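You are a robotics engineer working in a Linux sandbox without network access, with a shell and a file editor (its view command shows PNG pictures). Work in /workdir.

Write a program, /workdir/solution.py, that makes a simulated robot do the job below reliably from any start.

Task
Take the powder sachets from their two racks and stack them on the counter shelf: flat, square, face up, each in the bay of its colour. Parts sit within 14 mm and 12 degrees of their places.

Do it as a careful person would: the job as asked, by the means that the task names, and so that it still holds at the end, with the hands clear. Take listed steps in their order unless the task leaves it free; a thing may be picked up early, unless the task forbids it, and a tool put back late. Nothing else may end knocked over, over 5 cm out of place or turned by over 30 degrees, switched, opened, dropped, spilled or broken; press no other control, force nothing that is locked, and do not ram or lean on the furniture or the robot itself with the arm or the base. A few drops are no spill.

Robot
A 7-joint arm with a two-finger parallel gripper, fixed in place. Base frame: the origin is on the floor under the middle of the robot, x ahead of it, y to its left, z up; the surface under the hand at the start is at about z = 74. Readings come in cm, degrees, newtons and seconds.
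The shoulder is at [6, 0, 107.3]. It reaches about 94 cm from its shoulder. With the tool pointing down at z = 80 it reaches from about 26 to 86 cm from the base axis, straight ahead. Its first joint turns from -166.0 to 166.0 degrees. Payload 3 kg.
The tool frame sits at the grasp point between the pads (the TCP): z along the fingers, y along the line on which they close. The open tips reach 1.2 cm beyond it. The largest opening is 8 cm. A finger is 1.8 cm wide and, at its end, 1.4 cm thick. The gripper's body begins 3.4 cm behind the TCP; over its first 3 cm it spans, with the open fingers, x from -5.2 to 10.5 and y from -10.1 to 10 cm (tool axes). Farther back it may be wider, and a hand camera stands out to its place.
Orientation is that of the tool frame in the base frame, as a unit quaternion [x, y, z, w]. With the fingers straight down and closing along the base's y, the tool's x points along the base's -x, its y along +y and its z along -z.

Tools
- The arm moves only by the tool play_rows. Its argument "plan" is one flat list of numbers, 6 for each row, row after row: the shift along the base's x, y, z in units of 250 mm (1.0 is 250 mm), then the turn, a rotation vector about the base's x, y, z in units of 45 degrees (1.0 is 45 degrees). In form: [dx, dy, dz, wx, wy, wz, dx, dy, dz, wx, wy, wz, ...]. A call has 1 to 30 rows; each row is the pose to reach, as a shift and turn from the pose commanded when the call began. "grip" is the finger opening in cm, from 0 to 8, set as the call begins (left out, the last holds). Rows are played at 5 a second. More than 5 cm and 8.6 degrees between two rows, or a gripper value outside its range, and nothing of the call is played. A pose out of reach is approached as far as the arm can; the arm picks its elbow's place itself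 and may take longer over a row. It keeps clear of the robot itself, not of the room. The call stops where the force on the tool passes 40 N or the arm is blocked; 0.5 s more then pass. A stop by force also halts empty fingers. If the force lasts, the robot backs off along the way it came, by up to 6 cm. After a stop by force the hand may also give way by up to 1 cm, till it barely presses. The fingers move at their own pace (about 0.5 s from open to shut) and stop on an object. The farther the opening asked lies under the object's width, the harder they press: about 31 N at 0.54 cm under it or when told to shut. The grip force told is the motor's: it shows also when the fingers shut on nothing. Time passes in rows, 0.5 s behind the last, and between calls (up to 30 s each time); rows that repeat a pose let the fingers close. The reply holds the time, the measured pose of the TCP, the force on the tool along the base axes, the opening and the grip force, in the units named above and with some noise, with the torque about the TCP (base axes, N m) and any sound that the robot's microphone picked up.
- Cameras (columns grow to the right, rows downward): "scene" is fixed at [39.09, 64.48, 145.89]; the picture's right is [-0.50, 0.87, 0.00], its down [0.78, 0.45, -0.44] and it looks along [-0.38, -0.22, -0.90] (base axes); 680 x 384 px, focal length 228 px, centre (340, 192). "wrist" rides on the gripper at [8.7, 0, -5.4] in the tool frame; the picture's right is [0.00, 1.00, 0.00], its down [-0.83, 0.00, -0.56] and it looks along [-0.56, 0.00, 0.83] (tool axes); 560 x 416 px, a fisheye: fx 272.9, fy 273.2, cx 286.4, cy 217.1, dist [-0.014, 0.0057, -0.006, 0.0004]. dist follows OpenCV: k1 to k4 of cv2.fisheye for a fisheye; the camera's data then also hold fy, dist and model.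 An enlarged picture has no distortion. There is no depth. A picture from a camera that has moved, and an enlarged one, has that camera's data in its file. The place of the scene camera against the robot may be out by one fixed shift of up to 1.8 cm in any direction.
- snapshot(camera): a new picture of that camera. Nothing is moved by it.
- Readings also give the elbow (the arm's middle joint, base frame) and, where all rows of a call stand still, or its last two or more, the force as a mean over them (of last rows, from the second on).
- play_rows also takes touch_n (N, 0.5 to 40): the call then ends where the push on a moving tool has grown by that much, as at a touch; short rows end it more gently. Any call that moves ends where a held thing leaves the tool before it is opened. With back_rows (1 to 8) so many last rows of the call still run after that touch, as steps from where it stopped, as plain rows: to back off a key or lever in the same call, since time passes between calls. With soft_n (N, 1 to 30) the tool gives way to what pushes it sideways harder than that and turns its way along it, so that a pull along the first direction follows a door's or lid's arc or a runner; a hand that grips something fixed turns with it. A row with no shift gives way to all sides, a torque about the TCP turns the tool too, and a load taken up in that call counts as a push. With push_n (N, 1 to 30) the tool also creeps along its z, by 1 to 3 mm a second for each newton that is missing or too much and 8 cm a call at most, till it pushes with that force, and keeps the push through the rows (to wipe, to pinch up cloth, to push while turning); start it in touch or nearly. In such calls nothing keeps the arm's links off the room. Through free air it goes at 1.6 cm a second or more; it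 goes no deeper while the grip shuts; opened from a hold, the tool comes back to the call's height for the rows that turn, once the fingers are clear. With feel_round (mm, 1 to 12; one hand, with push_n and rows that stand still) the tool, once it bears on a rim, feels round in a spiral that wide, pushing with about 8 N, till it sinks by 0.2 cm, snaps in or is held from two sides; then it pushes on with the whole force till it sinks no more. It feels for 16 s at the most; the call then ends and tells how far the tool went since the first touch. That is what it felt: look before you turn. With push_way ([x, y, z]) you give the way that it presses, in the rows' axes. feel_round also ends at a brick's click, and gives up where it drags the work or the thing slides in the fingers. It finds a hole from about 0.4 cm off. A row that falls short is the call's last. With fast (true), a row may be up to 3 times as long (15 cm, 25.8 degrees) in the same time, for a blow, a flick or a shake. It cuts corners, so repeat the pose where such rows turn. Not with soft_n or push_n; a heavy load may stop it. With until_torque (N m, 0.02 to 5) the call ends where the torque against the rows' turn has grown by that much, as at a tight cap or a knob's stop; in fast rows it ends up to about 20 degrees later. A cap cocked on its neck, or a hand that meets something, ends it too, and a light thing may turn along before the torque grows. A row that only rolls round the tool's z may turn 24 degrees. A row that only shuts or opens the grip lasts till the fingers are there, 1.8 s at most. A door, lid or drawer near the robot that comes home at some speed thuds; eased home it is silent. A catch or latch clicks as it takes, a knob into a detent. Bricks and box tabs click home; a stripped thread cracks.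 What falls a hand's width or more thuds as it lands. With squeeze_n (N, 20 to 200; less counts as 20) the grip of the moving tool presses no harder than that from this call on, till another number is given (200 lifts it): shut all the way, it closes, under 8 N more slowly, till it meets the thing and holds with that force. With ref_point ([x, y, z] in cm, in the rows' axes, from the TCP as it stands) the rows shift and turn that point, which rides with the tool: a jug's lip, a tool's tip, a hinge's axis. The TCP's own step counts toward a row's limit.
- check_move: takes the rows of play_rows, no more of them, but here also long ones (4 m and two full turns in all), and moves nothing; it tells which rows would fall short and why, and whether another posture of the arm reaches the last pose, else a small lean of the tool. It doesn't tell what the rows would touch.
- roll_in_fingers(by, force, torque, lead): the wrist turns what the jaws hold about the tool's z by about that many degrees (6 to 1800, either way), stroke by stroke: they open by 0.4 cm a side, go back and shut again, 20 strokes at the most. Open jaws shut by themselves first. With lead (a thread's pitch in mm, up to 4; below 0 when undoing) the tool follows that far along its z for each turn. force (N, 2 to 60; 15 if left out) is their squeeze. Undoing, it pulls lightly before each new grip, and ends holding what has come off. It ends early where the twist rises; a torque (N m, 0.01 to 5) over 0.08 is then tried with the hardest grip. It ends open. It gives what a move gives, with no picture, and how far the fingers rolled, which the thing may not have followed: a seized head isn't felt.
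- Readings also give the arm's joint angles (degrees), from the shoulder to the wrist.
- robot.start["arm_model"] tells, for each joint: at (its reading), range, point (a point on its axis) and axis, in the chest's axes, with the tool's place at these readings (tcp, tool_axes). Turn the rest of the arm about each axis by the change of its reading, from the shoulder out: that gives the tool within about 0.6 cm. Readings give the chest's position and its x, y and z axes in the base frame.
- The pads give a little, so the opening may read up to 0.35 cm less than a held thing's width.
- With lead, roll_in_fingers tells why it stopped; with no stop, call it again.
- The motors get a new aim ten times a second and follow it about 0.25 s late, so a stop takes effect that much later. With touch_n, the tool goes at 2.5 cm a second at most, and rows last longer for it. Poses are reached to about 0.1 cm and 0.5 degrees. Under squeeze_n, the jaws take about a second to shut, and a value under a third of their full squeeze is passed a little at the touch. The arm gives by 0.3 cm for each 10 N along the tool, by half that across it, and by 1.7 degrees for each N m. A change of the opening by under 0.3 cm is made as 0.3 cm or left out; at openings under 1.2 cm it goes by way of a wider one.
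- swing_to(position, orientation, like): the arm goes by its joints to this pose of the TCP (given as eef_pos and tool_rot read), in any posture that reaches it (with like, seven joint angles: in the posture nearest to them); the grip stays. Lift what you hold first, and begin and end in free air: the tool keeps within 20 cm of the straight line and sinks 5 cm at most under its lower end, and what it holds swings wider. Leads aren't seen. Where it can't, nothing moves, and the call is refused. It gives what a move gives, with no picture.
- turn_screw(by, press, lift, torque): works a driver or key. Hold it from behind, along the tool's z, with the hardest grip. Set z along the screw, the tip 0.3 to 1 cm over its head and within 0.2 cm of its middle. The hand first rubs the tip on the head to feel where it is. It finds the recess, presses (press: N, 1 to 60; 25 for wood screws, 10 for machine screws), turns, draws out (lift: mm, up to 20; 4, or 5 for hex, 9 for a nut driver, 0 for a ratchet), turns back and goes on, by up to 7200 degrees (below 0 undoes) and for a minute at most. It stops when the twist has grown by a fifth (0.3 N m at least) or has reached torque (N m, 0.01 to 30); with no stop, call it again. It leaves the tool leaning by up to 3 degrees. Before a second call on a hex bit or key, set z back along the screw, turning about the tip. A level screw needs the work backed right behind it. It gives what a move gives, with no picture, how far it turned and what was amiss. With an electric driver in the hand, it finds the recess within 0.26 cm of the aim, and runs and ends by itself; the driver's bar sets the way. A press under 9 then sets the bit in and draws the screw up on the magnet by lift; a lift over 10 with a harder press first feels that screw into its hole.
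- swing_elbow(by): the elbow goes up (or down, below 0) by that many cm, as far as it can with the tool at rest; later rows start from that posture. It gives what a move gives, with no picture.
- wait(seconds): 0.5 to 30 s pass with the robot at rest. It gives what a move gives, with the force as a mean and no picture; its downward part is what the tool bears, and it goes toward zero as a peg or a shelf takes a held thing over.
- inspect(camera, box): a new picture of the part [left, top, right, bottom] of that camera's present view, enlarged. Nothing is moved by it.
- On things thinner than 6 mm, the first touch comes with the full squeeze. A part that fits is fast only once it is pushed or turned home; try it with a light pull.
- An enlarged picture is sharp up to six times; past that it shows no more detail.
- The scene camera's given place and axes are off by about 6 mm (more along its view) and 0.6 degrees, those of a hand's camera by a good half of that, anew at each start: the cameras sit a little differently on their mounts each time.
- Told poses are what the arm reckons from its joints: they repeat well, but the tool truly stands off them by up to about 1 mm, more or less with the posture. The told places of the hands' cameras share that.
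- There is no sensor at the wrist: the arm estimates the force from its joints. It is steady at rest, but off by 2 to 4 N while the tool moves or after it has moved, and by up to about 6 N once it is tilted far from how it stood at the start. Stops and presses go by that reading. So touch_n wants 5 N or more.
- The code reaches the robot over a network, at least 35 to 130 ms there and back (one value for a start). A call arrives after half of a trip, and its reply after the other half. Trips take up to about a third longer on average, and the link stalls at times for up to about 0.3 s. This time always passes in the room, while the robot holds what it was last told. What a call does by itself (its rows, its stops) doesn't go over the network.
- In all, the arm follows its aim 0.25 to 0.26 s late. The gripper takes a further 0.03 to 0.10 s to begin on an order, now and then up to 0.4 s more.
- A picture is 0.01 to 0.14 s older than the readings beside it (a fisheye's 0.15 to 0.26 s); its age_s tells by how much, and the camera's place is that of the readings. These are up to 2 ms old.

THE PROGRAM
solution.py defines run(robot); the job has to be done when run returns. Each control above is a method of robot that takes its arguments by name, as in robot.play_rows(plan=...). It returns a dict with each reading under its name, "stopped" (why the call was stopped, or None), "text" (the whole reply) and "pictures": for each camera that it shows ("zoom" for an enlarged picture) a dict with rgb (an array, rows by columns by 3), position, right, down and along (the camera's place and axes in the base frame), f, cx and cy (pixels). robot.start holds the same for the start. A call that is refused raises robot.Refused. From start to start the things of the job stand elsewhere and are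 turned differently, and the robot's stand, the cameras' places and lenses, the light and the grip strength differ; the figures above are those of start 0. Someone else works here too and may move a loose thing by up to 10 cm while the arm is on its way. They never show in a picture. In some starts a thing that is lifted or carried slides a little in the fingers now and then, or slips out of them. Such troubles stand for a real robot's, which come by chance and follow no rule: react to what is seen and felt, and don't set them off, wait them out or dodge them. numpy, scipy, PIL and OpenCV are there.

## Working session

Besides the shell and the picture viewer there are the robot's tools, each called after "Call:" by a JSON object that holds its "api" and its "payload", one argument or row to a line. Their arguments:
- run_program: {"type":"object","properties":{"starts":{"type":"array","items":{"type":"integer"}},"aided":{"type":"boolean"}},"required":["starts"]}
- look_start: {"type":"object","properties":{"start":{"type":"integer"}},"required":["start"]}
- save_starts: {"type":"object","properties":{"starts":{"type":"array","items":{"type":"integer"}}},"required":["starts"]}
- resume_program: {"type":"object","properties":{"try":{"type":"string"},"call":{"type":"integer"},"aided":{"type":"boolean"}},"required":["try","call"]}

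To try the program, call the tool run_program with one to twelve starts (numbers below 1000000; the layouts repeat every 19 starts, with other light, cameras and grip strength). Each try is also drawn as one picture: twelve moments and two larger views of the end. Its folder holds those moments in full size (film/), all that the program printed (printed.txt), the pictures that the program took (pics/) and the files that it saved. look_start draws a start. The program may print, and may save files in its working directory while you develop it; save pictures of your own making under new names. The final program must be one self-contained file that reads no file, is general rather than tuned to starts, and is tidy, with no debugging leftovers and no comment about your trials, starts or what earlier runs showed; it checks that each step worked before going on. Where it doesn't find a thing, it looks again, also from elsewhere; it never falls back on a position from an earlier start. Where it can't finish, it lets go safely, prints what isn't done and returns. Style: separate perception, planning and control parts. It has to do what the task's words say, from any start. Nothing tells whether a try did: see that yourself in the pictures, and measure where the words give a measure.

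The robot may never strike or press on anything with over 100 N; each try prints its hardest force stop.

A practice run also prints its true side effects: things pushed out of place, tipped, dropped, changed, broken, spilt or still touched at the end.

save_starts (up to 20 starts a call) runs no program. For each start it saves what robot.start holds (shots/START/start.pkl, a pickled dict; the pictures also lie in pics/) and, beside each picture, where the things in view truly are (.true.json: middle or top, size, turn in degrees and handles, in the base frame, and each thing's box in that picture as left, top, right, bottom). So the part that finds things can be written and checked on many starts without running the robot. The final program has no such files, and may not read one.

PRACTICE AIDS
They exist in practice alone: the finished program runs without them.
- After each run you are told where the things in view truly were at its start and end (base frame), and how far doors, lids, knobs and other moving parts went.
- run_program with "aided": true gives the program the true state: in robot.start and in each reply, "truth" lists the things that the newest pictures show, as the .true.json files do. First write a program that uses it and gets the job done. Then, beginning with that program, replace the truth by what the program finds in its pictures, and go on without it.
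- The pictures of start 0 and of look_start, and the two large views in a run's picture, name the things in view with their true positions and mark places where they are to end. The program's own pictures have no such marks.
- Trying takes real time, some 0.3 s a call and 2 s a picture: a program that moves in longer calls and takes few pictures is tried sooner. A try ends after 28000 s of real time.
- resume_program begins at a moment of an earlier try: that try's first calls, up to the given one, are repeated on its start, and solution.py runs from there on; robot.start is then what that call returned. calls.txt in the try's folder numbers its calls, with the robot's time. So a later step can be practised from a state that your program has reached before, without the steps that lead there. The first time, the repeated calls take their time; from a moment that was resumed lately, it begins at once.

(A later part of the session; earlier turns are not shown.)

Call:
{"api": "run_program", "payload": {
  "starts": [43,44,45,46,47,48,49,50,51,52,53,54]
}}

```text
start 43: the program ran to its end; ended at 144 s after 90 calls; force stops 0; side effects: none; picture: runs/083_start43/film.png
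truly, at the start (base frame, cm): washing powder sachet middle [20.2, 61.3, 79.3], turned 0.0 degrees; washing powder sachet middle [22.5, 63.9, 79.3], turned 0.0 degrees; washing powder sachet middle [24.9, 66.5, 79.3], turned 0.0 degrees; washing powder sachet middle [27.3, 69.0, 79.3], turned 0.0 degrees; washing powder sachet middle [29.7, 71.6, 79.3], turned 0.0 degrees; washing powder sachet middle [32.1, 74.1, 79.3], turned 0.0 degrees; washing powder sachet middle [34.5, 76.7, 79.3], turned 0.0 degrees; washing powder sachet middle [36.9, 79.3, 79.3], turned 0.0 degrees; washing powder sachet middle [39.3, 81.8, 79.3], turned 0.0 degrees; washing powder sachet middle [58.9, 13.1, 79.3], turned 0.0 degrees; washing powder sachet middle [61.2, 15.7, 79.3], turned 0.0 degrees; washing powder sachet middle [63.6, 18.3, 79.3], turned 0.0 degrees; washing powder sachet middle [65.9, 20.9, 79.3], turned 0.0 degrees; washing powder sachet middle [68.2, 23.5, 79.3], turned 0.0 degrees; washing powder sachet middle [70.6, 26.1, 79.3], turned 0.0 degrees; washing powder sachet middle [72.9, 28.7, 79.3], turned 0.0 degrees
truly, at the end (base frame, cm): washing powder sachet middle [20.2, 61.3, 79.3], turned 0.0 degrees; washing powder sachet middle [22.5, 63.9, 79.3], turned 0.0 degrees; washing powder sachet middle [24.9, 66.5, 79.3], turned 0.0 degrees; washing powder sachet middle [27.3, 69.0, 79.3], turned 0.0 degrees; washing powder sachet middle [29.7, 71.6, 79.3], turned 0.0 degrees; washing powder sachet middle [32.1, 74.1, 79.3], turned 0.0 degrees; washing powder sachet middle [34.5, 76.7, 79.3], turned 0.0 degrees; washing powder sachet middle [36.9, 79.3, 79.3], turned 0.0 degrees; washing powder sachet middle [39.3, 81.8, 79.3], turned 0.0 degrees; washing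 powder sachet middle [58.9, 13.1, 79.3], turned 0.0 degrees; washing powder sachet middle [61.2, 15.7, 79.3], turned 0.0 degrees; washing powder sachet middle [63.6, 18.3, 79.3], turned 0.0 degrees; washing powder sachet middle [65.9, 20.9, 79.3], turned 0.0 degrees; washing powder sachet middle [68.2, 23.5, 79.3], turned 0.0 degrees; washing powder sachet middle [70.6, 26.1, 79.3], turned 0.0 degrees; washing powder sachet middle [72.9, 28.7, 79.3], turned 0.0 degrees
Not done: the job: the shelf was not found

start 44: the program ran to its end; ended at 756 s after 430 calls; force stops 0; side effects: none; picture: runs/083_start44/film.png
truly, at the start (base frame, cm): washing powder sachet middle [14.2, 42.7, 79.3], turned 0.0 degrees; washing powder sachet middle [16.6, 45.2, 79.3], turned 0.0 degrees; washing powder sachet middle [19.0, 47.7, 79.3], turned 0.0 degrees; washing powder sachet middle [21.4, 50.2, 79.3], turned 0.0 degrees; washing powder sachet middle [23.9, 52.8, 79.3], turned 0.0 degrees; washing powder sachet middle [26.3, 55.3, 79.3], turned 0.0 degrees; washing powder sachet middle [28.7, 57.8, 79.3], turned 0.0 degrees; washing powder sachet middle [31.1, 60.4, 79.3], turned 0.0 degrees; washing powder sachet middle [33.5, 62.9, 79.3], turned 0.0 degrees; washing powder sachet middle [57.2, -6.1, 79.3], turned 0.0 degrees; washing powder sachet middle [59.9, -3.9, 79.3], turned 0.0 degrees; washing powder sachet middle [62.5, -1.6, 79.3], turned 0.0 degrees; washing powder sachet middle [65.2, 0.6, 79.3], turned 0.0 degrees; washing powder sachet middle [67.9, 2.9, 79.3], turned 0.0 degrees; washing powder sachet middle [70.6, 5.2, 79.3], turned 0.0 degrees; washing powder sachet middle [73.2, 7.4, 79.3], turned 0.0 degrees
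truly, at the end (base frame, cm): washing powder sachet middle [35.4, 37.9, 78.4], turned 134.0 degrees; washing powder sachet middle [43.9, 29.4, 78.4], turned 134.0 degrees; washing powder sachet middle [53.4, 19.7, 82.7], turned -44.0 degrees; washing powder sachet middle [44.4, 29.7, 77.0], turned 135.0 degrees; washing powder sachet middle [35.3, 37.6, 77.0], turned 135.0 degrees; washing powder sachet middle [53.1, 20.4, 81.3], turned -45.0 degrees; washing powder sachet middle [35.8, 38.0, 75.5], turned 135.0 degrees; washing powder sachet middle [52.9, 20.0, 79.8], turned -46.0 degrees; washing powder sachet middle [44.2, 29.2, 75.5], turned 135.0 degrees; washing powder sachet middle [52.8, 20.6, 78.4], turned -46.0 degrees; washing powder sachet middle [35.3, 37.8, 82.8], turned 135.0 degrees; washing powder sachet middle [43.8, 29.4, 82.7], turned 135.0 degrees; washing powder sachet middle [35.9, 37.4, 81.3], turned 134.0 degrees; washing powder sachet middle [53.5, 20.4, 77.0], turned -46.0 degrees; washing powder sachet middle [43.8, 29.1, 81.3], turned 135.0 degrees; washing powder sachet middle [44.4, 29.9, 79.8], turned 135.0 degrees
Done: 18 sachets are stacked.

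start 45: the program ran to its end; ended at 781 s after 465 calls; force stops 0; side effects: none; picture: runs/083_start45/film.png
truly, at the start (base frame, cm): washing powder sachet middle [15.8, 55.8, 79.3], turned 0.0 degrees; washing powder sachet middle [18.7, 57.8, 79.3], turned 0.0 degrees; washing powder sachet middle [21.5, 59.8, 79.3], turned 0.0 degrees; washing powder sachet middle [24.4, 61.8, 79.3], turned 0.0 degrees; washing powder sachet middle [27.3, 63.8, 79.3], turned 0.0 degrees; washing powder sachet middle [30.2, 65.7, 79.3], turned 0.0 degrees; washing powder sachet middle [33.0, 67.7, 79.3], turned 0.0 degrees; washing powder sachet middle [35.9, 69.7, 79.3], turned 0.0 degrees; washing powder sachet middle [38.8, 71.7, 79.3], turned 0.0 degrees; washing powder sachet middle [68.1, 14.2, 79.3], turned 0.0 degrees; washing powder sachet middle [70.7, 16.5, 79.3], turned 0.0 degrees; washing powder sachet middle [73.3, 18.9, 79.3], turned 0.0 degrees; washing powder sachet middle [75.9, 21.2, 79.3], turned 0.0 degrees; washing powder sachet middle [78.5, 23.6, 79.3], turned 0.0 degrees; washing powder sachet middle [81.1, 25.9, 79.3], turned 0.0 degrees; washing powder sachet middle [83.7, 28.3, 79.3], turned 0.0 degrees
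truly, at the end (base frame, cm): washing powder sachet middle [38.9, 48.6, 78.4], turned 135.0 degrees; washing powder sachet middle [47.5, 40.0, 78.4], turned 135.0 degrees; washing powder sachet middle [56.5, 30.2, 82.7], turned -45.0 degrees; washing powder sachet middle [47.6, 40.1, 77.0], turned 135.0 degrees; washing powder sachet middle [38.9, 48.4, 77.0], turned 135.0 degrees; washing powder sachet middle [57.0, 30.6, 81.3], turned -45.0 degrees; washing powder sachet middle [56.3, 30.5, 79.8], turned -45.0 degrees; washing powder sachet middle [47.9, 40.1, 75.5], turned 135.0 degrees; washing powder sachet middle [56.8, 30.4, 78.4], turned -46.0 degrees; washing powder sachet middle [39.2, 48.8, 82.7], turned 135.0 degrees; washing powder sachet middle [47.6, 40.3, 82.7], turned 135.0 degrees; washing powder sachet middle [39.3, 48.7, 81.3], turned 135.0 degrees; washing powder sachet middle [55.7, 31.5, 77.0], turned -45.0 degrees; washing powder sachet middle [47.7, 40.1, 81.3], turned 135.0 degrees; washing powder sachet middle [47.9, 40.5, 79.8], turned 135.0 degrees; washing powder sachet middle [39.5, 49.0, 79.9], turned 135.0 degrees
Done: 18 sachets are stacked.

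start 46: the program ran to its end; ended at 747 s after 442 calls; force stops 0; side effects: none; picture: runs/083_start46/film.png
truly, at the start (base frame, cm): washing powder sachet middle [4.6, 53.6, 79.3], turned 0.0 degrees; washing powder sachet middle [7.3, 55.9, 79.3], turned 0.0 degrees; washing powder sachet middle [9.9, 58.2, 79.3], turned 0.0 degrees; washing powder sachet middle [12.6, 60.4, 79.3], turned 0.0 degrees; washing powder sachet middle [15.3, 62.7, 79.3], turned 0.0 degrees; washing powder sachet middle [17.9, 65.0, 79.3], turned 0.0 degrees; washing powder sachet middle [20.6, 67.3, 79.3], turned 0.0 degrees; washing powder sachet middle [23.2, 69.5, 79.3], turned 0.0 degrees; washing powder sachet middle [25.9, 71.8, 79.3], turned 0.0 degrees; washing powder sachet middle [54.1, 2.5, 79.3], turned 0.0 degrees; washing powder sachet middle [56.4, 5.2, 79.3], turned 0.0 degrees; washing powder sachet middle [58.6, 7.9, 79.3], turned 0.0 degrees; washing powder sachet middle [60.8, 10.6, 79.3], turned 0.0 degrees; washing powder sachet middle [63.0, 13.4, 79.3], turned 0.0 degrees; washing powder sachet middle [65.3, 16.1, 79.3], turned 0.0 degrees; washing powder sachet middle [67.5, 18.8, 79.3], turned 0.0 degrees
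truly, at the end (base frame, cm): washing powder sachet middle [31.8, 48.3, 78.4], turned 137.0 degrees; washing powder sachet middle [40.1, 39.8, 78.4], turned 134.0 degrees; washing powder sachet middle [49.6, 30.2, 82.7], turned -45.0 degrees; washing powder sachet middle [40.2, 39.7, 77.0], turned 135.0 degrees; washing powder sachet middle [31.6, 48.1, 77.0], turned 134.0 degrees; washing powder sachet middle [49.7, 30.7, 81.3], turned -45.0 degrees; washing powder sachet middle [49.6, 30.3, 79.8], turned -44.0 degrees; washing powder sachet middle [40.4, 39.7, 75.5], turned 135.0 degrees; washing powder sachet middle [49.5, 30.1, 78.4], turned -45.0 degrees; washing powder sachet middle [31.9, 48.2, 82.7], turned 135.0 degrees; washing powder sachet middle [39.9, 39.6, 82.7], turned 135.0 degrees; washing powder sachet middle [32.0, 48.5, 81.3], turned 135.0 degrees; washing powder sachet middle [50.1, 30.9, 77.0], turned -45.0 degrees; washing powder sachet middle [40.4, 39.9, 81.3], turned 135.0 degrees; washing powder sachet middle [40.7, 40.2, 79.8], turned 135.0 degrees; washing powder sachet middle [31.9, 48.5, 79.8], turned 135.0 degrees
Done: 18 sachets are stacked.

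start 47: the program ran to its end; ended at 803 s after 460 calls; force stops 0; side effects: none; picture: runs/083_start47/film.png
truly, at the start (base frame, cm): washing powder sachet middle [10.5, 63.5, 79.3], turned 0.0 degrees; washing powder sachet middle [12.8, 66.1, 79.3], turned 0.0 degrees; washing powder sachet middle [15.1, 68.8, 79.3], turned 0.0 degrees; washing powder sachet middle [17.4, 71.4, 79.3], turned 0.0 degrees; washing powder sachet middle [19.7, 74.1, 79.3], turned 0.0 degrees; washing powder sachet middle [21.9, 76.7, 79.3], turned 0.0 degrees; washing powder sachet middle [24.2, 79.4, 79.3], turned 0.0 degrees; washing powder sachet middle [26.5, 82.0, 79.3], turned 0.0 degrees; washing powder sachet middle [28.8, 84.7, 79.3], turned 0.0 degrees; washing powder sachet middle [58.5, 19.9, 79.3], turned -45.0 degrees; washing powder sachet middle [61.4, 21.9, 79.3], turned -45.0 degrees; washing powder sachet middle [64.3, 23.8, 79.3], turned -45.0 degrees; washing powder sachet middle [67.2, 25.8, 79.3], turned -45.0 degrees; washing powder sachet middle [70.1, 27.7, 79.3], turned -45.0 degrees; washing powder sachet middle [73.1, 29.7, 79.3], turned -45.0 degrees; washing powder sachet middle [76.0, 31.7, 79.3], turned -45.0 degrees
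truly, at the end (base frame, cm): washing powder sachet middle [35.1, 58.9, 78.4], turned 134.0 degrees; washing powder sachet middle [43.9, 50.5, 78.4], turned 133.0 degrees; washing powder sachet middle [53.3, 41.4, 82.7], turned -45.0 degrees; washing powder sachet middle [43.7, 50.3, 76.9], turned 135.0 degrees; washing powder sachet middle [35.6, 59.1, 77.0], turned 135.0 degrees; washing powder sachet middle [52.7, 40.9, 81.3], turned -44.0 degrees; washing powder sachet middle [35.6, 58.8, 75.5], turned 135.0 degrees; washing powder sachet middle [44.0, 50.2, 75.5], turned 135.0 degrees; washing powder sachet middle [35.2, 59.0, 82.8], turned 135.0 degrees; washing powder sachet middle [43.7, 50.2, 82.7], turned 135.0 degrees; washing powder sachet middle [36.0, 58.9, 81.3], turned 135.0 degrees; washing powder sachet middle [43.8, 50.5, 81.3], turned 135.0 degrees; washing powder sachet middle [44.4, 51.1, 79.8], turned 135.0 degrees; washing powder sachet middle [35.8, 59.4, 79.9], turned 135.0 degrees; counter shelf middle [44.3, 50.0, 79.5], turned -45.0 degrees; slotted sachet rack middle [70.0, 27.6, 76.7], turned -56.0 degrees
Done: 18 sachets are stacked.

start 48: the program ran to its end; ended at 761 s after 448 calls; force stops 0; side effects: none; picture: runs/083_start48/film.png
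truly, at the start (base frame, cm): washing powder sachet middle [13.8, 60.9, 79.3], turned 0.0 degrees; washing powder sachet middle [15.9, 63.7, 79.3], turned 0.0 degrees; washing powder sachet middle [18.0, 66.5, 79.3], turned 0.0 degrees; washing powder sachet middle [20.0, 69.3, 79.3], turned 0.0 degrees; washing powder sachet middle [22.1, 72.1, 79.3], turned 0.0 degrees; washing powder sachet middle [24.2, 75.0, 79.3], turned 0.0 degrees; washing powder sachet middle [26.3, 77.8, 79.3], turned 0.0 degrees; washing powder sachet middle [28.3, 80.6, 79.3], turned 0.0 degrees; washing powder sachet middle [30.4, 83.4, 79.3], turned 0.0 degrees; washing powder sachet middle [57.4, 14.1, 79.3], turned 0.0 degrees; washing powder sachet middle [59.4, 17.0, 79.3], turned 0.0 degrees; washing powder sachet middle [61.4, 19.9, 79.3], turned 0.0 degrees; washing powder sachet middle [63.4, 22.7, 79.3], turned 0.0 degrees; washing powder sachet middle [65.4, 25.6, 79.3], turned 0.0 degrees; washing powder sachet middle [67.4, 28.5, 79.3], turned 0.0 degrees; washing powder sachet middle [69.3, 31.4, 79.3], turned 0.0 degrees
truly, at the end (base frame, cm): washing powder sachet middle [31.5, 55.2, 78.4], turned 134.0 degrees; washing powder sachet middle [40.3, 47.0, 78.4], turned 134.0 degrees; washing powder sachet middle [49.6, 37.7, 82.7], turned -43.0 degrees; washing powder sachet middle [40.2, 46.9, 76.9], turned 135.0 degrees; washing powder sachet middle [31.7, 55.3, 77.0], turned 135.0 degrees; washing powder sachet middle [49.7, 37.4, 81.3], turned -44.0 degrees; washing powder sachet middle [31.9, 55.3, 75.5], turned 135.0 degrees; washing powder sachet middle [49.6, 37.2, 79.8], turned -45.0 degrees; washing powder sachet middle [40.4, 46.8, 75.5], turned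 135.0 degrees; washing powder sachet middle [31.6, 55.1, 82.8], turned 135.0 degrees; washing powder sachet middle [40.0, 46.8, 82.7], turned 135.0 degrees; washing powder sachet middle [31.9, 55.4, 81.3], turned 134.0 degrees; washing powder sachet middle [40.1, 46.6, 81.3], turned 135.0 degrees; washing powder sachet middle [40.9, 47.5, 79.8], turned 135.0 degrees; washing powder sachet middle [32.1, 55.7, 79.9], turned 136.0 degrees; counter shelf middle [40.8, 46.5, 79.5], turned -45.0 degrees
Done: 18 sachets are stacked.

start 49: the program ran to its end; ended at 910 s after 530 calls; force stops 0; side effects: none; picture: runs/083_start49/film.png
truly, at the start (base frame, cm): washing powder sachet middle [25.4, 47.2, 79.3], turned -45.0 degrees; washing powder sachet middle [28.2, 49.3, 79.3], turned -45.0 degrees; washing powder sachet middle [31.0, 51.4, 79.3], turned -45.0 degrees; washing powder sachet middle [33.9, 53.4, 79.3], turned -45.0 degrees; washing powder sachet middle [36.7, 55.5, 79.3], turned -45.0 degrees; washing powder sachet middle [39.5, 57.6, 79.3], turned -45.0 degrees; washing powder sachet middle [42.3, 59.6, 79.3], turned -45.0 degrees; washing powder sachet middle [45.2, 61.7, 79.3], turned -45.0 degrees; washing powder sachet middle [48.0, 63.7, 79.3], turned -45.0 degrees; washing powder sachet middle [71.0, -7.3, 79.3], turned -45.0 degrees; washing powder sachet middle [73.0, -4.4, 79.3], turned -45.0 degrees; washing powder sachet middle [74.9, -1.4, 79.3], turned -45.0 degrees; washing powder sachet middle [76.8, 1.5, 79.3], turned -45.0 degrees; washing powder sachet middle [78.7, 4.4, 79.3], turned -45.0 degrees; washing powder sachet middle [80.6, 7.3, 79.3], turned -45.0 degrees; washing powder sachet middle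 [82.5, 10.3, 79.3], turned -45.0 degrees
truly, at the end (base frame, cm): washing powder sachet middle [45.8, 34.1, 78.4], turned 134.0 degrees; washing powder sachet middle [54.3, 25.8, 78.4], turned 134.0 degrees; washing powder sachet middle [64.0, 16.3, 82.8], turned -45.0 degrees; washing powder sachet middle [54.1, 25.6, 76.9], turned 134.0 degrees; washing powder sachet middle [45.8, 34.1, 77.0], turned 135.0 degrees; washing powder sachet middle [63.5, 16.6, 81.3], turned -46.0 degrees; washing powder sachet middle [46.1, 34.2, 75.5], turned 135.0 degrees; washing powder sachet middle [64.0, 16.4, 79.9], turned -45.0 degrees; washing powder sachet middle [54.7, 25.7, 75.5], turned 135.0 degrees; washing powder sachet middle [63.8, 16.4, 78.4], turned -45.0 degrees; washing powder sachet middle [46.2, 34.3, 82.8], turned 134.0 degrees; washing powder sachet middle [54.3, 25.8, 82.7], turned 135.0 degrees; washing powder sachet middle [45.9, 34.2, 81.3], turned 134.0 degrees; washing powder sachet middle [63.8, 16.2, 77.0], turned -45.0 degrees; washing powder sachet middle [54.6, 25.6, 81.3], turned 135.0 degrees; washing powder sachet middle [63.8, 16.7, 75.5], turned -45.0 degrees
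Done: 18 sachets are stacked.

start 50: the program ran to its end; ended at 790 s after 461 calls; force stops 0; side effects: none; picture: runs/083_start50/film.png
truly, at the start (base frame, cm): washing powder sachet middle [33.6, 45.4, 79.3], turned 0.0 degrees; washing powder sachet middle [37.0, 44.6, 79.3], turned 0.0 degrees; washing powder sachet middle [40.4, 43.8, 79.3], turned 0.0 degrees; washing powder sachet middle [43.9, 43.1, 79.3], turned 0.0 degrees; washing powder sachet middle [47.3, 42.3, 79.3], turned 0.0 degrees; washing powder sachet middle [50.7, 41.5, 79.3], turned 0.0 degrees; washing powder sachet middle [54.1, 40.7, 79.3], turned 0.0 degrees; washing powder sachet middle [57.5, 39.9, 79.3], turned 0.0 degrees; washing powder sachet middle [60.9, 39.1, 79.3], turned 0.0 degrees; washing powder sachet middle [33.8, -23.3, 79.3], turned -90.0 degrees; washing powder sachet middle [37.3, -23.4, 79.3], turned -90.0 degrees; washing powder sachet middle [40.8, -23.5, 79.3], turned -90.0 degrees; washing powder sachet middle [44.3, -23.7, 79.3], turned -90.0 degrees; washing powder sachet middle [47.8, -23.8, 79.3], turned -90.0 degrees; washing powder sachet middle [51.3, -23.9, 79.3], turned -90.0 degrees; washing powder sachet middle [54.8, -24.0, 79.3], turned -90.0 degrees
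truly, at the end (base frame, cm): washing powder sachet middle [46.7, 21.8, 78.4], turned 90.0 degrees; washing powder sachet middle [46.3, 9.9, 78.4], turned 90.0 degrees; washing powder sachet middle [46.4, -3.8, 82.7], turned -90.0 degrees; washing powder sachet middle [46.9, 9.7, 77.0], turned 90.0 degrees; washing powder sachet middle [46.5, 21.7, 77.0], turned 90.0 degrees; washing powder sachet middle [46.9, -3.6, 81.3], turned -90.0 degrees; washing powder sachet middle [46.4, -3.7, 79.8], turned -90.0 degrees; washing powder sachet middle [47.1, 9.4, 75.5], turned 90.0 degrees; washing powder sachet middle [46.7, -3.6, 78.4], turned -90.0 degrees; washing powder sachet middle [46.6, 21.7, 82.8], turned 90.0 degrees; washing powder sachet middle [46.6, 9.5, 82.7], turned 90.0 degrees; washing powder sachet middle [46.3, 21.7, 81.3], turned 90.0 degrees; washing powder sachet middle [46.8, -3.6, 77.0], turned -90.0 degrees; washing powder sachet middle [46.6, 9.5, 81.3], turned 90.0 degrees; washing powder sachet middle [46.8, -3.5, 75.5], turned -90.0 degrees; washing powder sachet middle [46.9, 9.5, 79.8], turned 90.0 degrees
Done: 18 sachets are stacked.

start 51: the program ran to its end; ended at 775 s after 454 calls; force stops 0; side effects: none; picture: runs/083_start51/film.png
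truly, at the start (base frame, cm): washing powder sachet middle [5.3, 64.1, 79.3], turned 135.0 degrees; washing powder sachet middle [8.3, 66.0, 79.3], turned 135.0 degrees; washing powder sachet middle [11.2, 67.9, 79.3], turned 135.0 degrees; washing powder sachet middle [14.1, 69.8, 79.3], turned 135.0 degrees; washing powder sachet middle [17.1, 71.8, 79.3], turned 135.0 degrees; washing powder sachet middle [20.0, 73.7, 79.3], turned 135.0 degrees; washing powder sachet middle [22.9, 75.6, 79.3], turned 135.0 degrees; washing powder sachet middle [25.8, 77.5, 79.3], turned 135.0 degrees; washing powder sachet middle [28.8, 79.4, 79.3], turned 135.0 degrees; washing powder sachet middle [57.9, 19.2, 79.3], turned -45.0 degrees; washing powder sachet middle [60.5, 21.6, 79.3], turned -45.0 degrees; washing powder sachet middle [63.1, 24.0, 79.3], turned -45.0 degrees; washing powder sachet middle [65.7, 26.4, 79.3], turned -45.0 degrees; washing powder sachet middle [68.2, 28.7, 79.3], turned -45.0 degrees; washing powder sachet middle [70.8, 31.1, 79.3], turned -45.0 degrees; washing powder sachet middle [73.4, 33.5, 79.3], turned -45.0 degrees
truly, at the end (base frame, cm): washing powder sachet middle [31.7, 55.4, 78.4], turned 135.0 degrees; washing powder sachet middle [40.2, 47.0, 78.4], turned 134.0 degrees; washing powder sachet middle [49.6, 37.2, 82.8], turned -45.0 degrees; washing powder sachet middle [40.5, 47.2, 77.0], turned 135.0 degrees; washing powder sachet middle [31.5, 55.2, 77.0], turned 135.0 degrees; washing powder sachet middle [49.4, 37.3, 81.3], turned -45.0 degrees; washing powder sachet middle [31.8, 55.3, 75.5], turned 135.0 degrees; washing powder sachet middle [49.3, 37.1, 79.9], turned -45.0 degrees; washing powder sachet middle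 [40.5, 46.7, 75.5], turned 135.0 degrees; washing powder sachet middle [31.9, 55.5, 82.7], turned 135.0 degrees; washing powder sachet middle [40.0, 46.8, 82.7], turned 135.0 degrees; washing powder sachet middle [31.6, 55.3, 81.3], turned 135.0 degrees; washing powder sachet middle [49.5, 37.3, 77.0], turned -45.0 degrees; washing powder sachet middle [40.3, 46.8, 81.3], turned 135.0 degrees; washing powder sachet middle [49.4, 37.4, 75.5], turned -45.0 degrees; washing powder sachet middle [40.6, 47.3, 79.8], turned 135.0 degrees
Done: 18 sachets are stacked.

start 52: the program ran to its end; ended at 722 s after 433 calls; force stops 0; side effects: none; picture: runs/083_start52/film.png
truly, at the start (base frame, cm): washing powder sachet middle [11.2, 54.0, 79.3], turned 0.0 degrees; washing powder sachet middle [14.0, 56.1, 79.3], turned 0.0 degrees; washing powder sachet middle [16.7, 58.3, 79.3], turned 0.0 degrees; washing powder sachet middle [19.4, 60.5, 79.3], turned 0.0 degrees; washing powder sachet middle [22.2, 62.7, 79.3], turned 0.0 degrees; washing powder sachet middle [24.9, 64.8, 79.3], turned 0.0 degrees; washing powder sachet middle [27.7, 67.0, 79.3], turned 0.0 degrees; washing powder sachet middle [30.4, 69.2, 79.3], turned 0.0 degrees; washing powder sachet middle [33.2, 71.4, 79.3], turned 0.0 degrees; washing powder sachet middle [57.2, 5.4, 79.3], turned -45.0 degrees; washing powder sachet middle [60.1, 7.2, 79.3], turned -45.0 degrees; washing powder sachet middle [63.1, 9.1, 79.3], turned -45.0 degrees; washing powder sachet middle [66.1, 11.0, 79.3], turned -45.0 degrees; washing powder sachet middle [69.0, 12.9, 79.3], turned -45.0 degrees; washing powder sachet middle [72.0, 14.7, 79.3], turned -45.0 degrees; washing powder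 sachet middle [74.9, 16.6, 79.3], turned -45.0 degrees
truly, at the end (base frame, cm): washing powder sachet middle [35.4, 45.1, 78.4], turned 134.0 degrees; washing powder sachet middle [43.8, 36.4, 78.4], turned 135.0 degrees; washing powder sachet middle [53.4, 26.8, 82.7], turned -45.0 degrees; washing powder sachet middle [44.4, 36.8, 77.0], turned 135.0 degrees; washing powder sachet middle [35.4, 44.9, 77.0], turned 135.0 degrees; washing powder sachet middle [53.5, 27.3, 81.3], turned -45.0 degrees; washing powder sachet middle [53.2, 26.8, 79.8], turned -45.0 degrees; washing powder sachet middle [44.3, 36.4, 75.5], turned 135.0 degrees; washing powder sachet middle [53.3, 26.9, 78.4], turned -45.0 degrees; washing powder sachet middle [35.6, 44.6, 82.8], turned 134.0 degrees; washing powder sachet middle [43.9, 36.3, 82.7], turned 135.0 degrees; washing powder sachet middle [35.6, 44.7, 81.3], turned 134.0 degrees; washing powder sachet middle [53.2, 27.0, 77.0], turned -45.0 degrees; washing powder sachet middle [43.8, 36.3, 81.3], turned 135.0 degrees; washing powder sachet middle [52.9, 27.6, 75.5], turned -45.0 degrees; washing powder sachet middle [44.3, 36.8, 79.8], turned 135.0 degrees
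Done: 18 sachets are stacked.

start 53: the program ran to its end; ended at 748 s after 445 calls; force stops 0; side effects: none; picture: runs/083_start53/film.png
truly, at the start (base frame, cm): washing powder sachet middle [12.0, 52.0, 79.3], turned 0.0 degrees; washing powder sachet middle [14.4, 54.6, 79.3], turned 0.0 degrees; washing powder sachet middle [16.8, 57.2, 79.3], turned 0.0 degrees; washing powder sachet middle [19.1, 59.8, 79.3], turned 0.0 degrees; washing powder sachet middle [21.5, 62.3, 79.3], turned 0.0 degrees; washing powder sachet middle [23.9, 64.9, 79.3], turned 0.0 degrees; washing powder sachet middle [26.2, 67.5, 79.3], turned 0.0 degrees; washing powder sachet middle [28.6, 70.1, 79.3], turned 0.0 degrees; washing powder sachet middle [31.0, 72.6, 79.3], turned 0.0 degrees; washing powder sachet middle [62.7, 14.7, 79.3], turned 0.0 degrees; washing powder sachet middle [65.1, 17.2, 79.3], turned 0.0 degrees; washing powder sachet middle [67.5, 19.7, 79.3], turned 0.0 degrees; washing powder sachet middle [69.9, 22.3, 79.3], turned 0.0 degrees; washing powder sachet middle [72.4, 24.8, 79.3], turned 0.0 degrees; washing powder sachet middle [74.8, 27.3, 79.3], turned 0.0 degrees; washing powder sachet middle [77.2, 29.8, 79.3], turned 0.0 degrees
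truly, at the end (base frame, cm): washing powder sachet middle [31.7, 48.1, 78.4], turned 135.0 degrees; washing powder sachet middle [40.1, 39.8, 78.4], turned 134.0 degrees; washing powder sachet middle [49.5, 30.5, 82.8], turned -45.0 degrees; washing powder sachet middle [40.3, 39.9, 77.0], turned 135.0 degrees; washing powder sachet middle [49.7, 30.8, 81.3], turned -45.0 degrees; washing powder sachet middle [40.4, 39.7, 75.5], turned 135.0 degrees; washing powder sachet middle [49.5, 30.2, 78.4], turned -45.0 degrees; washing powder sachet middle [31.6, 48.2, 82.7], turned 135.0 degrees; washing powder sachet middle [40.2, 39.9, 82.8], turned 135.0 degrees; washing powder sachet middle [31.9, 48.5, 81.3], turned 135.0 degrees; washing powder sachet middle [50.0, 30.6, 77.0], turned -45.0 degrees; washing powder sachet middle [40.4, 39.3, 81.3], turned 134.0 degrees; washing powder sachet middle [49.8, 30.7, 75.5], turned -45.0 degrees; washing powder sachet middle [40.9, 40.4, 79.9], turned 136.0 degrees; washing powder sachet middle [32.7, 48.4, 79.8], turned 135.0 degrees; counter shelf middle [40.8, 39.4, 79.5], turned -45.0 degrees
Done: 18 sachets are stacked.

start 54: the program ran to its end; ended at 765 s after 439 calls; force stops 0; side effects: none; picture: runs/083_start54/film.png
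truly, at the start (base frame, cm): washing powder sachet middle [15.2, 48.8, 79.3], turned -45.0 degrees; washing powder sachet middle [17.4, 51.5, 79.3], turned -45.0 degrees; washing powder sachet middle [19.6, 54.3, 79.3], turned -45.0 degrees; washing powder sachet middle [21.8, 57.0, 79.3], turned -45.0 degrees; washing powder sachet middle [23.9, 59.8, 79.3], turned -45.0 degrees; washing powder sachet middle [26.1, 62.5, 79.3], turned -45.0 degrees; washing powder sachet middle [28.3, 65.2, 79.3], turned -45.0 degrees; washing powder sachet middle [30.5, 68.0, 79.3], turned -45.0 degrees; washing powder sachet middle [32.7, 70.7, 79.3], turned -45.0 degrees; washing powder sachet middle [56.4, 4.9, 79.3], turned 0.0 degrees; washing powder sachet middle [58.8, 7.4, 79.3], turned 0.0 degrees; washing powder sachet middle [61.3, 9.9, 79.3], turned 0.0 degrees; washing powder sachet middle [63.7, 12.4, 79.3], turned 0.0 degrees; washing powder sachet middle [66.2, 14.9, 79.3], turned 0.0 degrees; washing powder sachet middle [68.6, 17.4, 79.3], turned 0.0 degrees; washing powder sachet middle [71.1, 20.0, 79.3], turned 0.0 degrees
truly, at the end (base frame, cm): washing powder sachet middle [35.3, 44.8, 78.4], turned 135.0 degrees; washing powder sachet middle [44.1, 36.4, 78.4], turned 134.0 degrees; washing powder sachet middle [53.1, 27.2, 82.8], turned -45.0 degrees; washing powder sachet middle [44.3, 36.4, 76.9], turned 134.0 degrees; washing powder sachet middle [35.0, 44.5, 76.9], turned 135.0 degrees; washing powder sachet middle [53.2, 26.7, 81.3], turned -45.0 degrees; washing powder sachet middle [53.2, 26.8, 79.9], turned -45.0 degrees; washing powder sachet middle [43.9, 36.0, 75.5], turned 135.0 degrees; washing powder sachet middle [52.9, 26.5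, 78.4], turned -45.0 degrees; washing powder sachet middle [35.1, 44.6, 82.7], turned 135.0 degrees; washing powder sachet middle [43.6, 36.3, 82.7], turned 135.0 degrees; washing powder sachet middle [35.2, 44.8, 81.3], turned 135.0 degrees; washing powder sachet middle [53.1, 26.8, 77.0], turned -45.0 degrees; washing powder sachet middle [43.5, 35.9, 81.3], turned 135.0 degrees; washing powder sachet middle [44.4, 37.0, 79.8], turned 135.0 degrees; washing powder sachet middle [36.0, 45.4, 79.8], turned 135.0 degrees
Done: 18 sachets are stacked.
```

```bash
cd /workdir; ls runs | tail -15; cat runs/083_start43/out.txt | cut -c1-220 | head -80
```

```text
080_start35
081_start1
082_start35
083_start43
083_start44
083_start45
083_start46
083_start47
083_start48
083_start49
083_start50
083_start51
083_start52
083_start53
083_start54
   #1 swing 1.6 [40.4, 16.02, 107.98] F [-0.2, 2.1, 1.8] g 8.01 0.0 q [25, -30, 0, 147, 0, 63, 0] 
   #3 pic
best_fit the shelf 0.242 [46.8  42.26 57.96] [-9.04 19.02 32.96]
   #4 swing 5.0 [43.99, -0.03, 107.98] F [-1.2, 1.4, 0.9] g 8.01 0.0 q [0, -30, 0, 147, 0, 63, 0] 
   #6 pic
best_fit the shelf 0.274 [46.73 37.95 41.8 ] [-14.26  37.95  41.8 ]
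   #7 swing 9.4 [44.51, 35.92, 103.98] F [0.6, -0.4, 0.4] g 8.01 0.1 q [36, 3, 7, 118, 0, 67, 2] 
   #9 pic
   #10 swing 13.3 [44.06, 40.92, 102.03] F [-0.3, -1.1, 0.5] g 8.01 0.0 q [40, 5, 8, 120, -1, 55, 96] 
   #12 pic
   #13 swing 20.3 [49.43, 34.95, 102.0] F [-1.9, 0.1, -1.2] g 8.01 0.1 q [37, 5, 2, 120, 0, 55, -93] 
   #15 pic
   #16 swing 24.0 [46.74, 37.95, 96.93] F [0.5, -1.3, 1.4] g 8.01 0.1 q [39, 9, 4, 124, -1, 48, -178] 
   #18 pic
best_fit the shelf 0.262 [44.97 43.34 44.41] [-1.75  5.39  2.62]
calibrate [45.63 44.37 44.78] [-0.01 -0.   -0.01  0.32 -0.12  0.16] 0.272 4
   #19 swing 31.2 [30.41, 29.14, 108.02] F [0.3, 1.2, 1.7] g 8.01 0.1 q [48, -30, 2, 147, 1, 63, -1] 
   #21 pic
best_fit the shelf 0.344 [42.94 42.9  44.83] [ 1.6   0.77 -5.17]
   #22 swing 34.8 [40.89, 40.79, 103.99] F [-2.0, 0.0, 0.6] g 8.01 0.1 q [47, 4, 2, 116, 1, 68, 4] 
   #24 pic
   #25 swing 38.7 [40.18, 45.74, 102.02] F [-0.3, 0.4, 0.6] g 8.01 0.2 q [51, 7, 2, 118, 0, 56, 99] 
   #27 pic
   #28 swing 44.9 [45.73, 40.01, 101.96] F [-1.4, -0.5, 0.6] g 8.01 0.0 q [42, 6, 3, 119, 0, 55, -89] 
   #30 pic
   #31 swing 48.6 [42.96, 42.89, 96.97] F [-0.4, -0.8, 1.2] g 8.01 0.0 q [44, 10, 6, 122, -1, 48, -175] 
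   #33 pic
best_fit the shelf 0.297 [44.16 44.26 44.84] [1.22 1.35 0.01]
calibrate [45.5  43.72 33.63] [-0.08 -0.12  0.15  3.57 -2.63 -0.17] 0.168 4
   #34 swing 55.8 [40.4, -16.1, 108.02] F [0.4, -0.2, -0.7] g 8.01 0.0 q [-25, -30, 0, 147, 0, 63, 0] 
   #36 pic
best_fit the shelf 0.218 [44.19 -7.69 44.75] [-11.65  15.56  69.75]
   #37 swing 59.1 [30.43, -29.12, 108.02] F [1.2, 0.4, -1.3] g 8.01 0.1 q [-51, -30, 1, 147, 1, 63, 0] 
   #39 pic
best_fit the shelf 0.185 [  54.89  -13.24 -128.46] [ 13.54  28.89 -78.46]
   #40 swing 63.8 [40.49, 16.05, 115.04] F [0.0, -2.2, 0.6] g 8.01 0.1 q [25, -32, 0, 138, 0, 74, 0] 
   #42 pic
best_fit the shelf 0.33 [47.57 38.9  44.41] [-8.26 15.66 19.41]
   #43 swing 67.6 [45.4, 36.79, 103.98] F [-0.5, -1.9, 1.1] g 8.01 0.1 q [38, 5, 5, 116, -1, 68, -1] 
   #45 pic
   #46 swing 71.6 [44.74, 41.74, 101.99] F [-1.8, -0.5, 1.2] g 8.01 0.2 q [43, 7, 4, 118, 0, 55, 93] 
   #48 pic
   #49 swing 77.7 [50.36, 36.02, 101.97] F [-0.3, 0.0, 0.2] g 8.01 0.0 q [33, 7, 6, 117, -1, 56, -95] 
   #51 pic
   #52 swing 81.5 [47.57, 38.89, 97.02] F [0.0, -0.3, 0.7] g 8.01 0.1 q [41, 10, 2, 121, -1, 49, -181] 
   #54 pic
best_fit the shelf 0.283 [45.04 43.41 44.83] [-2.54  4.51  0.41]
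calibrate [45.71 44.46 44.83] [-0.    0.   -0.    0.24 -0.12  0.18] 0.272 4
   #55 swing 88.9 [44.03, -0.0, 115.06] F [0.8, -1.0, 0.7] g 8.01 0.0 q [0, -32, 0, 139, 0, 74, 0] 
   #57 pic
best_fit the shelf 0.305 [46.92 38.71 44.12] [-14.07  38.71  44.12]
   #58 swing 93.3 [44.8, 36.55, 103.95] F [-0.9, -1.5, 0.3] g 8.01 0.1 q [36, 4, 8, 117, -1, 67, 0] 
   #60 pic
   #61 swing 98.0 [44.11, 41.54, 101.99] F [-1.8, -0.3, 0.9] g 8.01 0.0 q [40, 6, 7, 119, -1, 55, 94] 
   #63 pic
   #64 swing 104.1 [49.66, 35.83, 102.01] F [-1.6, 2.2, 0.9] g 8.01 0.0 q [33, 6, 7, 119, -1, 55, -94] 
   #66 pic
   #67 swing 107.9 [46.93, 38.71, 97.01] F [1.1, 0.8, 2.5] g 8.01 0.0 q [41, 10, 2, 122, 0, 49, -180] 
   #69 pic
best_fit the shelf 0.279 [44.99 43.37 44.41] [-1.92  4.65  0.3 ]
calibrate [45.61 44.48 45.79] [-0.01 -0.   -0.03  0.49 -0.19  0.03] 0.252 4
   #70 swing 115.3 [30.41, 29.09, 115.02] F [-0.5, 0.0, -2.2] g 8.01 0.1 q [49, -33, 1, 139, 1, 74, -1] 
   #72 pic
best_fit the shelf 0.314 [44.27 42.75 44.71] [ 2.93  0.62 -5.29]
   #73 swing 119.0 [42.22, 40.68, 103.95] F [-0.9, -0.6, -0.2] g 8.01 0.0 q [46, 6, 2, 115, 0, 68, 3] 
   #75 pic
   #76 swing 123.0 [41.43, 45.6, 102.02] F [-0.5, -0.8, -0.7] g 8.01 0.1 q [52, 8, 1, 116, 0, 56, 98] 
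   #78 pic
   #79 swing 129.1 [47.09, 39.89, 101.99] F [-0.8, 0.7, 0.9] g 8.01 0.2 q [40, 7, 4, 117, -1, 56, -90] 
   #81 pic
   #82 swing 132.8 [44.27, 42.71, 97.03] F [0.3, -0.2, 0.9] g 8.01 0.0 q [45, 11, 3, 120, -1, 49, -176] 
   #84 pic
best_fit the shelf 0.311 [44.3  44.26 44.94] [0.03 1.51 0.23]
calibrate [47.19 43.5   7.66] [-0.06 -0.32  0.54  6.84  0.2   0.62] 0.187 4
   #85 swing 140.1 [40.41, -16.05, 114.97] F [0.4, -1.4, -1.4] g 8.01 0.1 q [-24, -32, -1, 139, 0, 74, 0] 
   #87 pic
best_fit the shelf 0.215 [42.24 -3.82 44.77] [-13.6   19.43  69.77]
   #88 swing 143.3 [30.41, -29.1, 114.97] F [1.5, -0.7, -0.6] g 8.01 0.0 q [-49, -32, -1, 139, 0, 74, 0] 
   #90 pic
best_fit the shelf 0.239 [  63.33  -22.15 -126.32] [ 21.98  19.99 -76.32]
```

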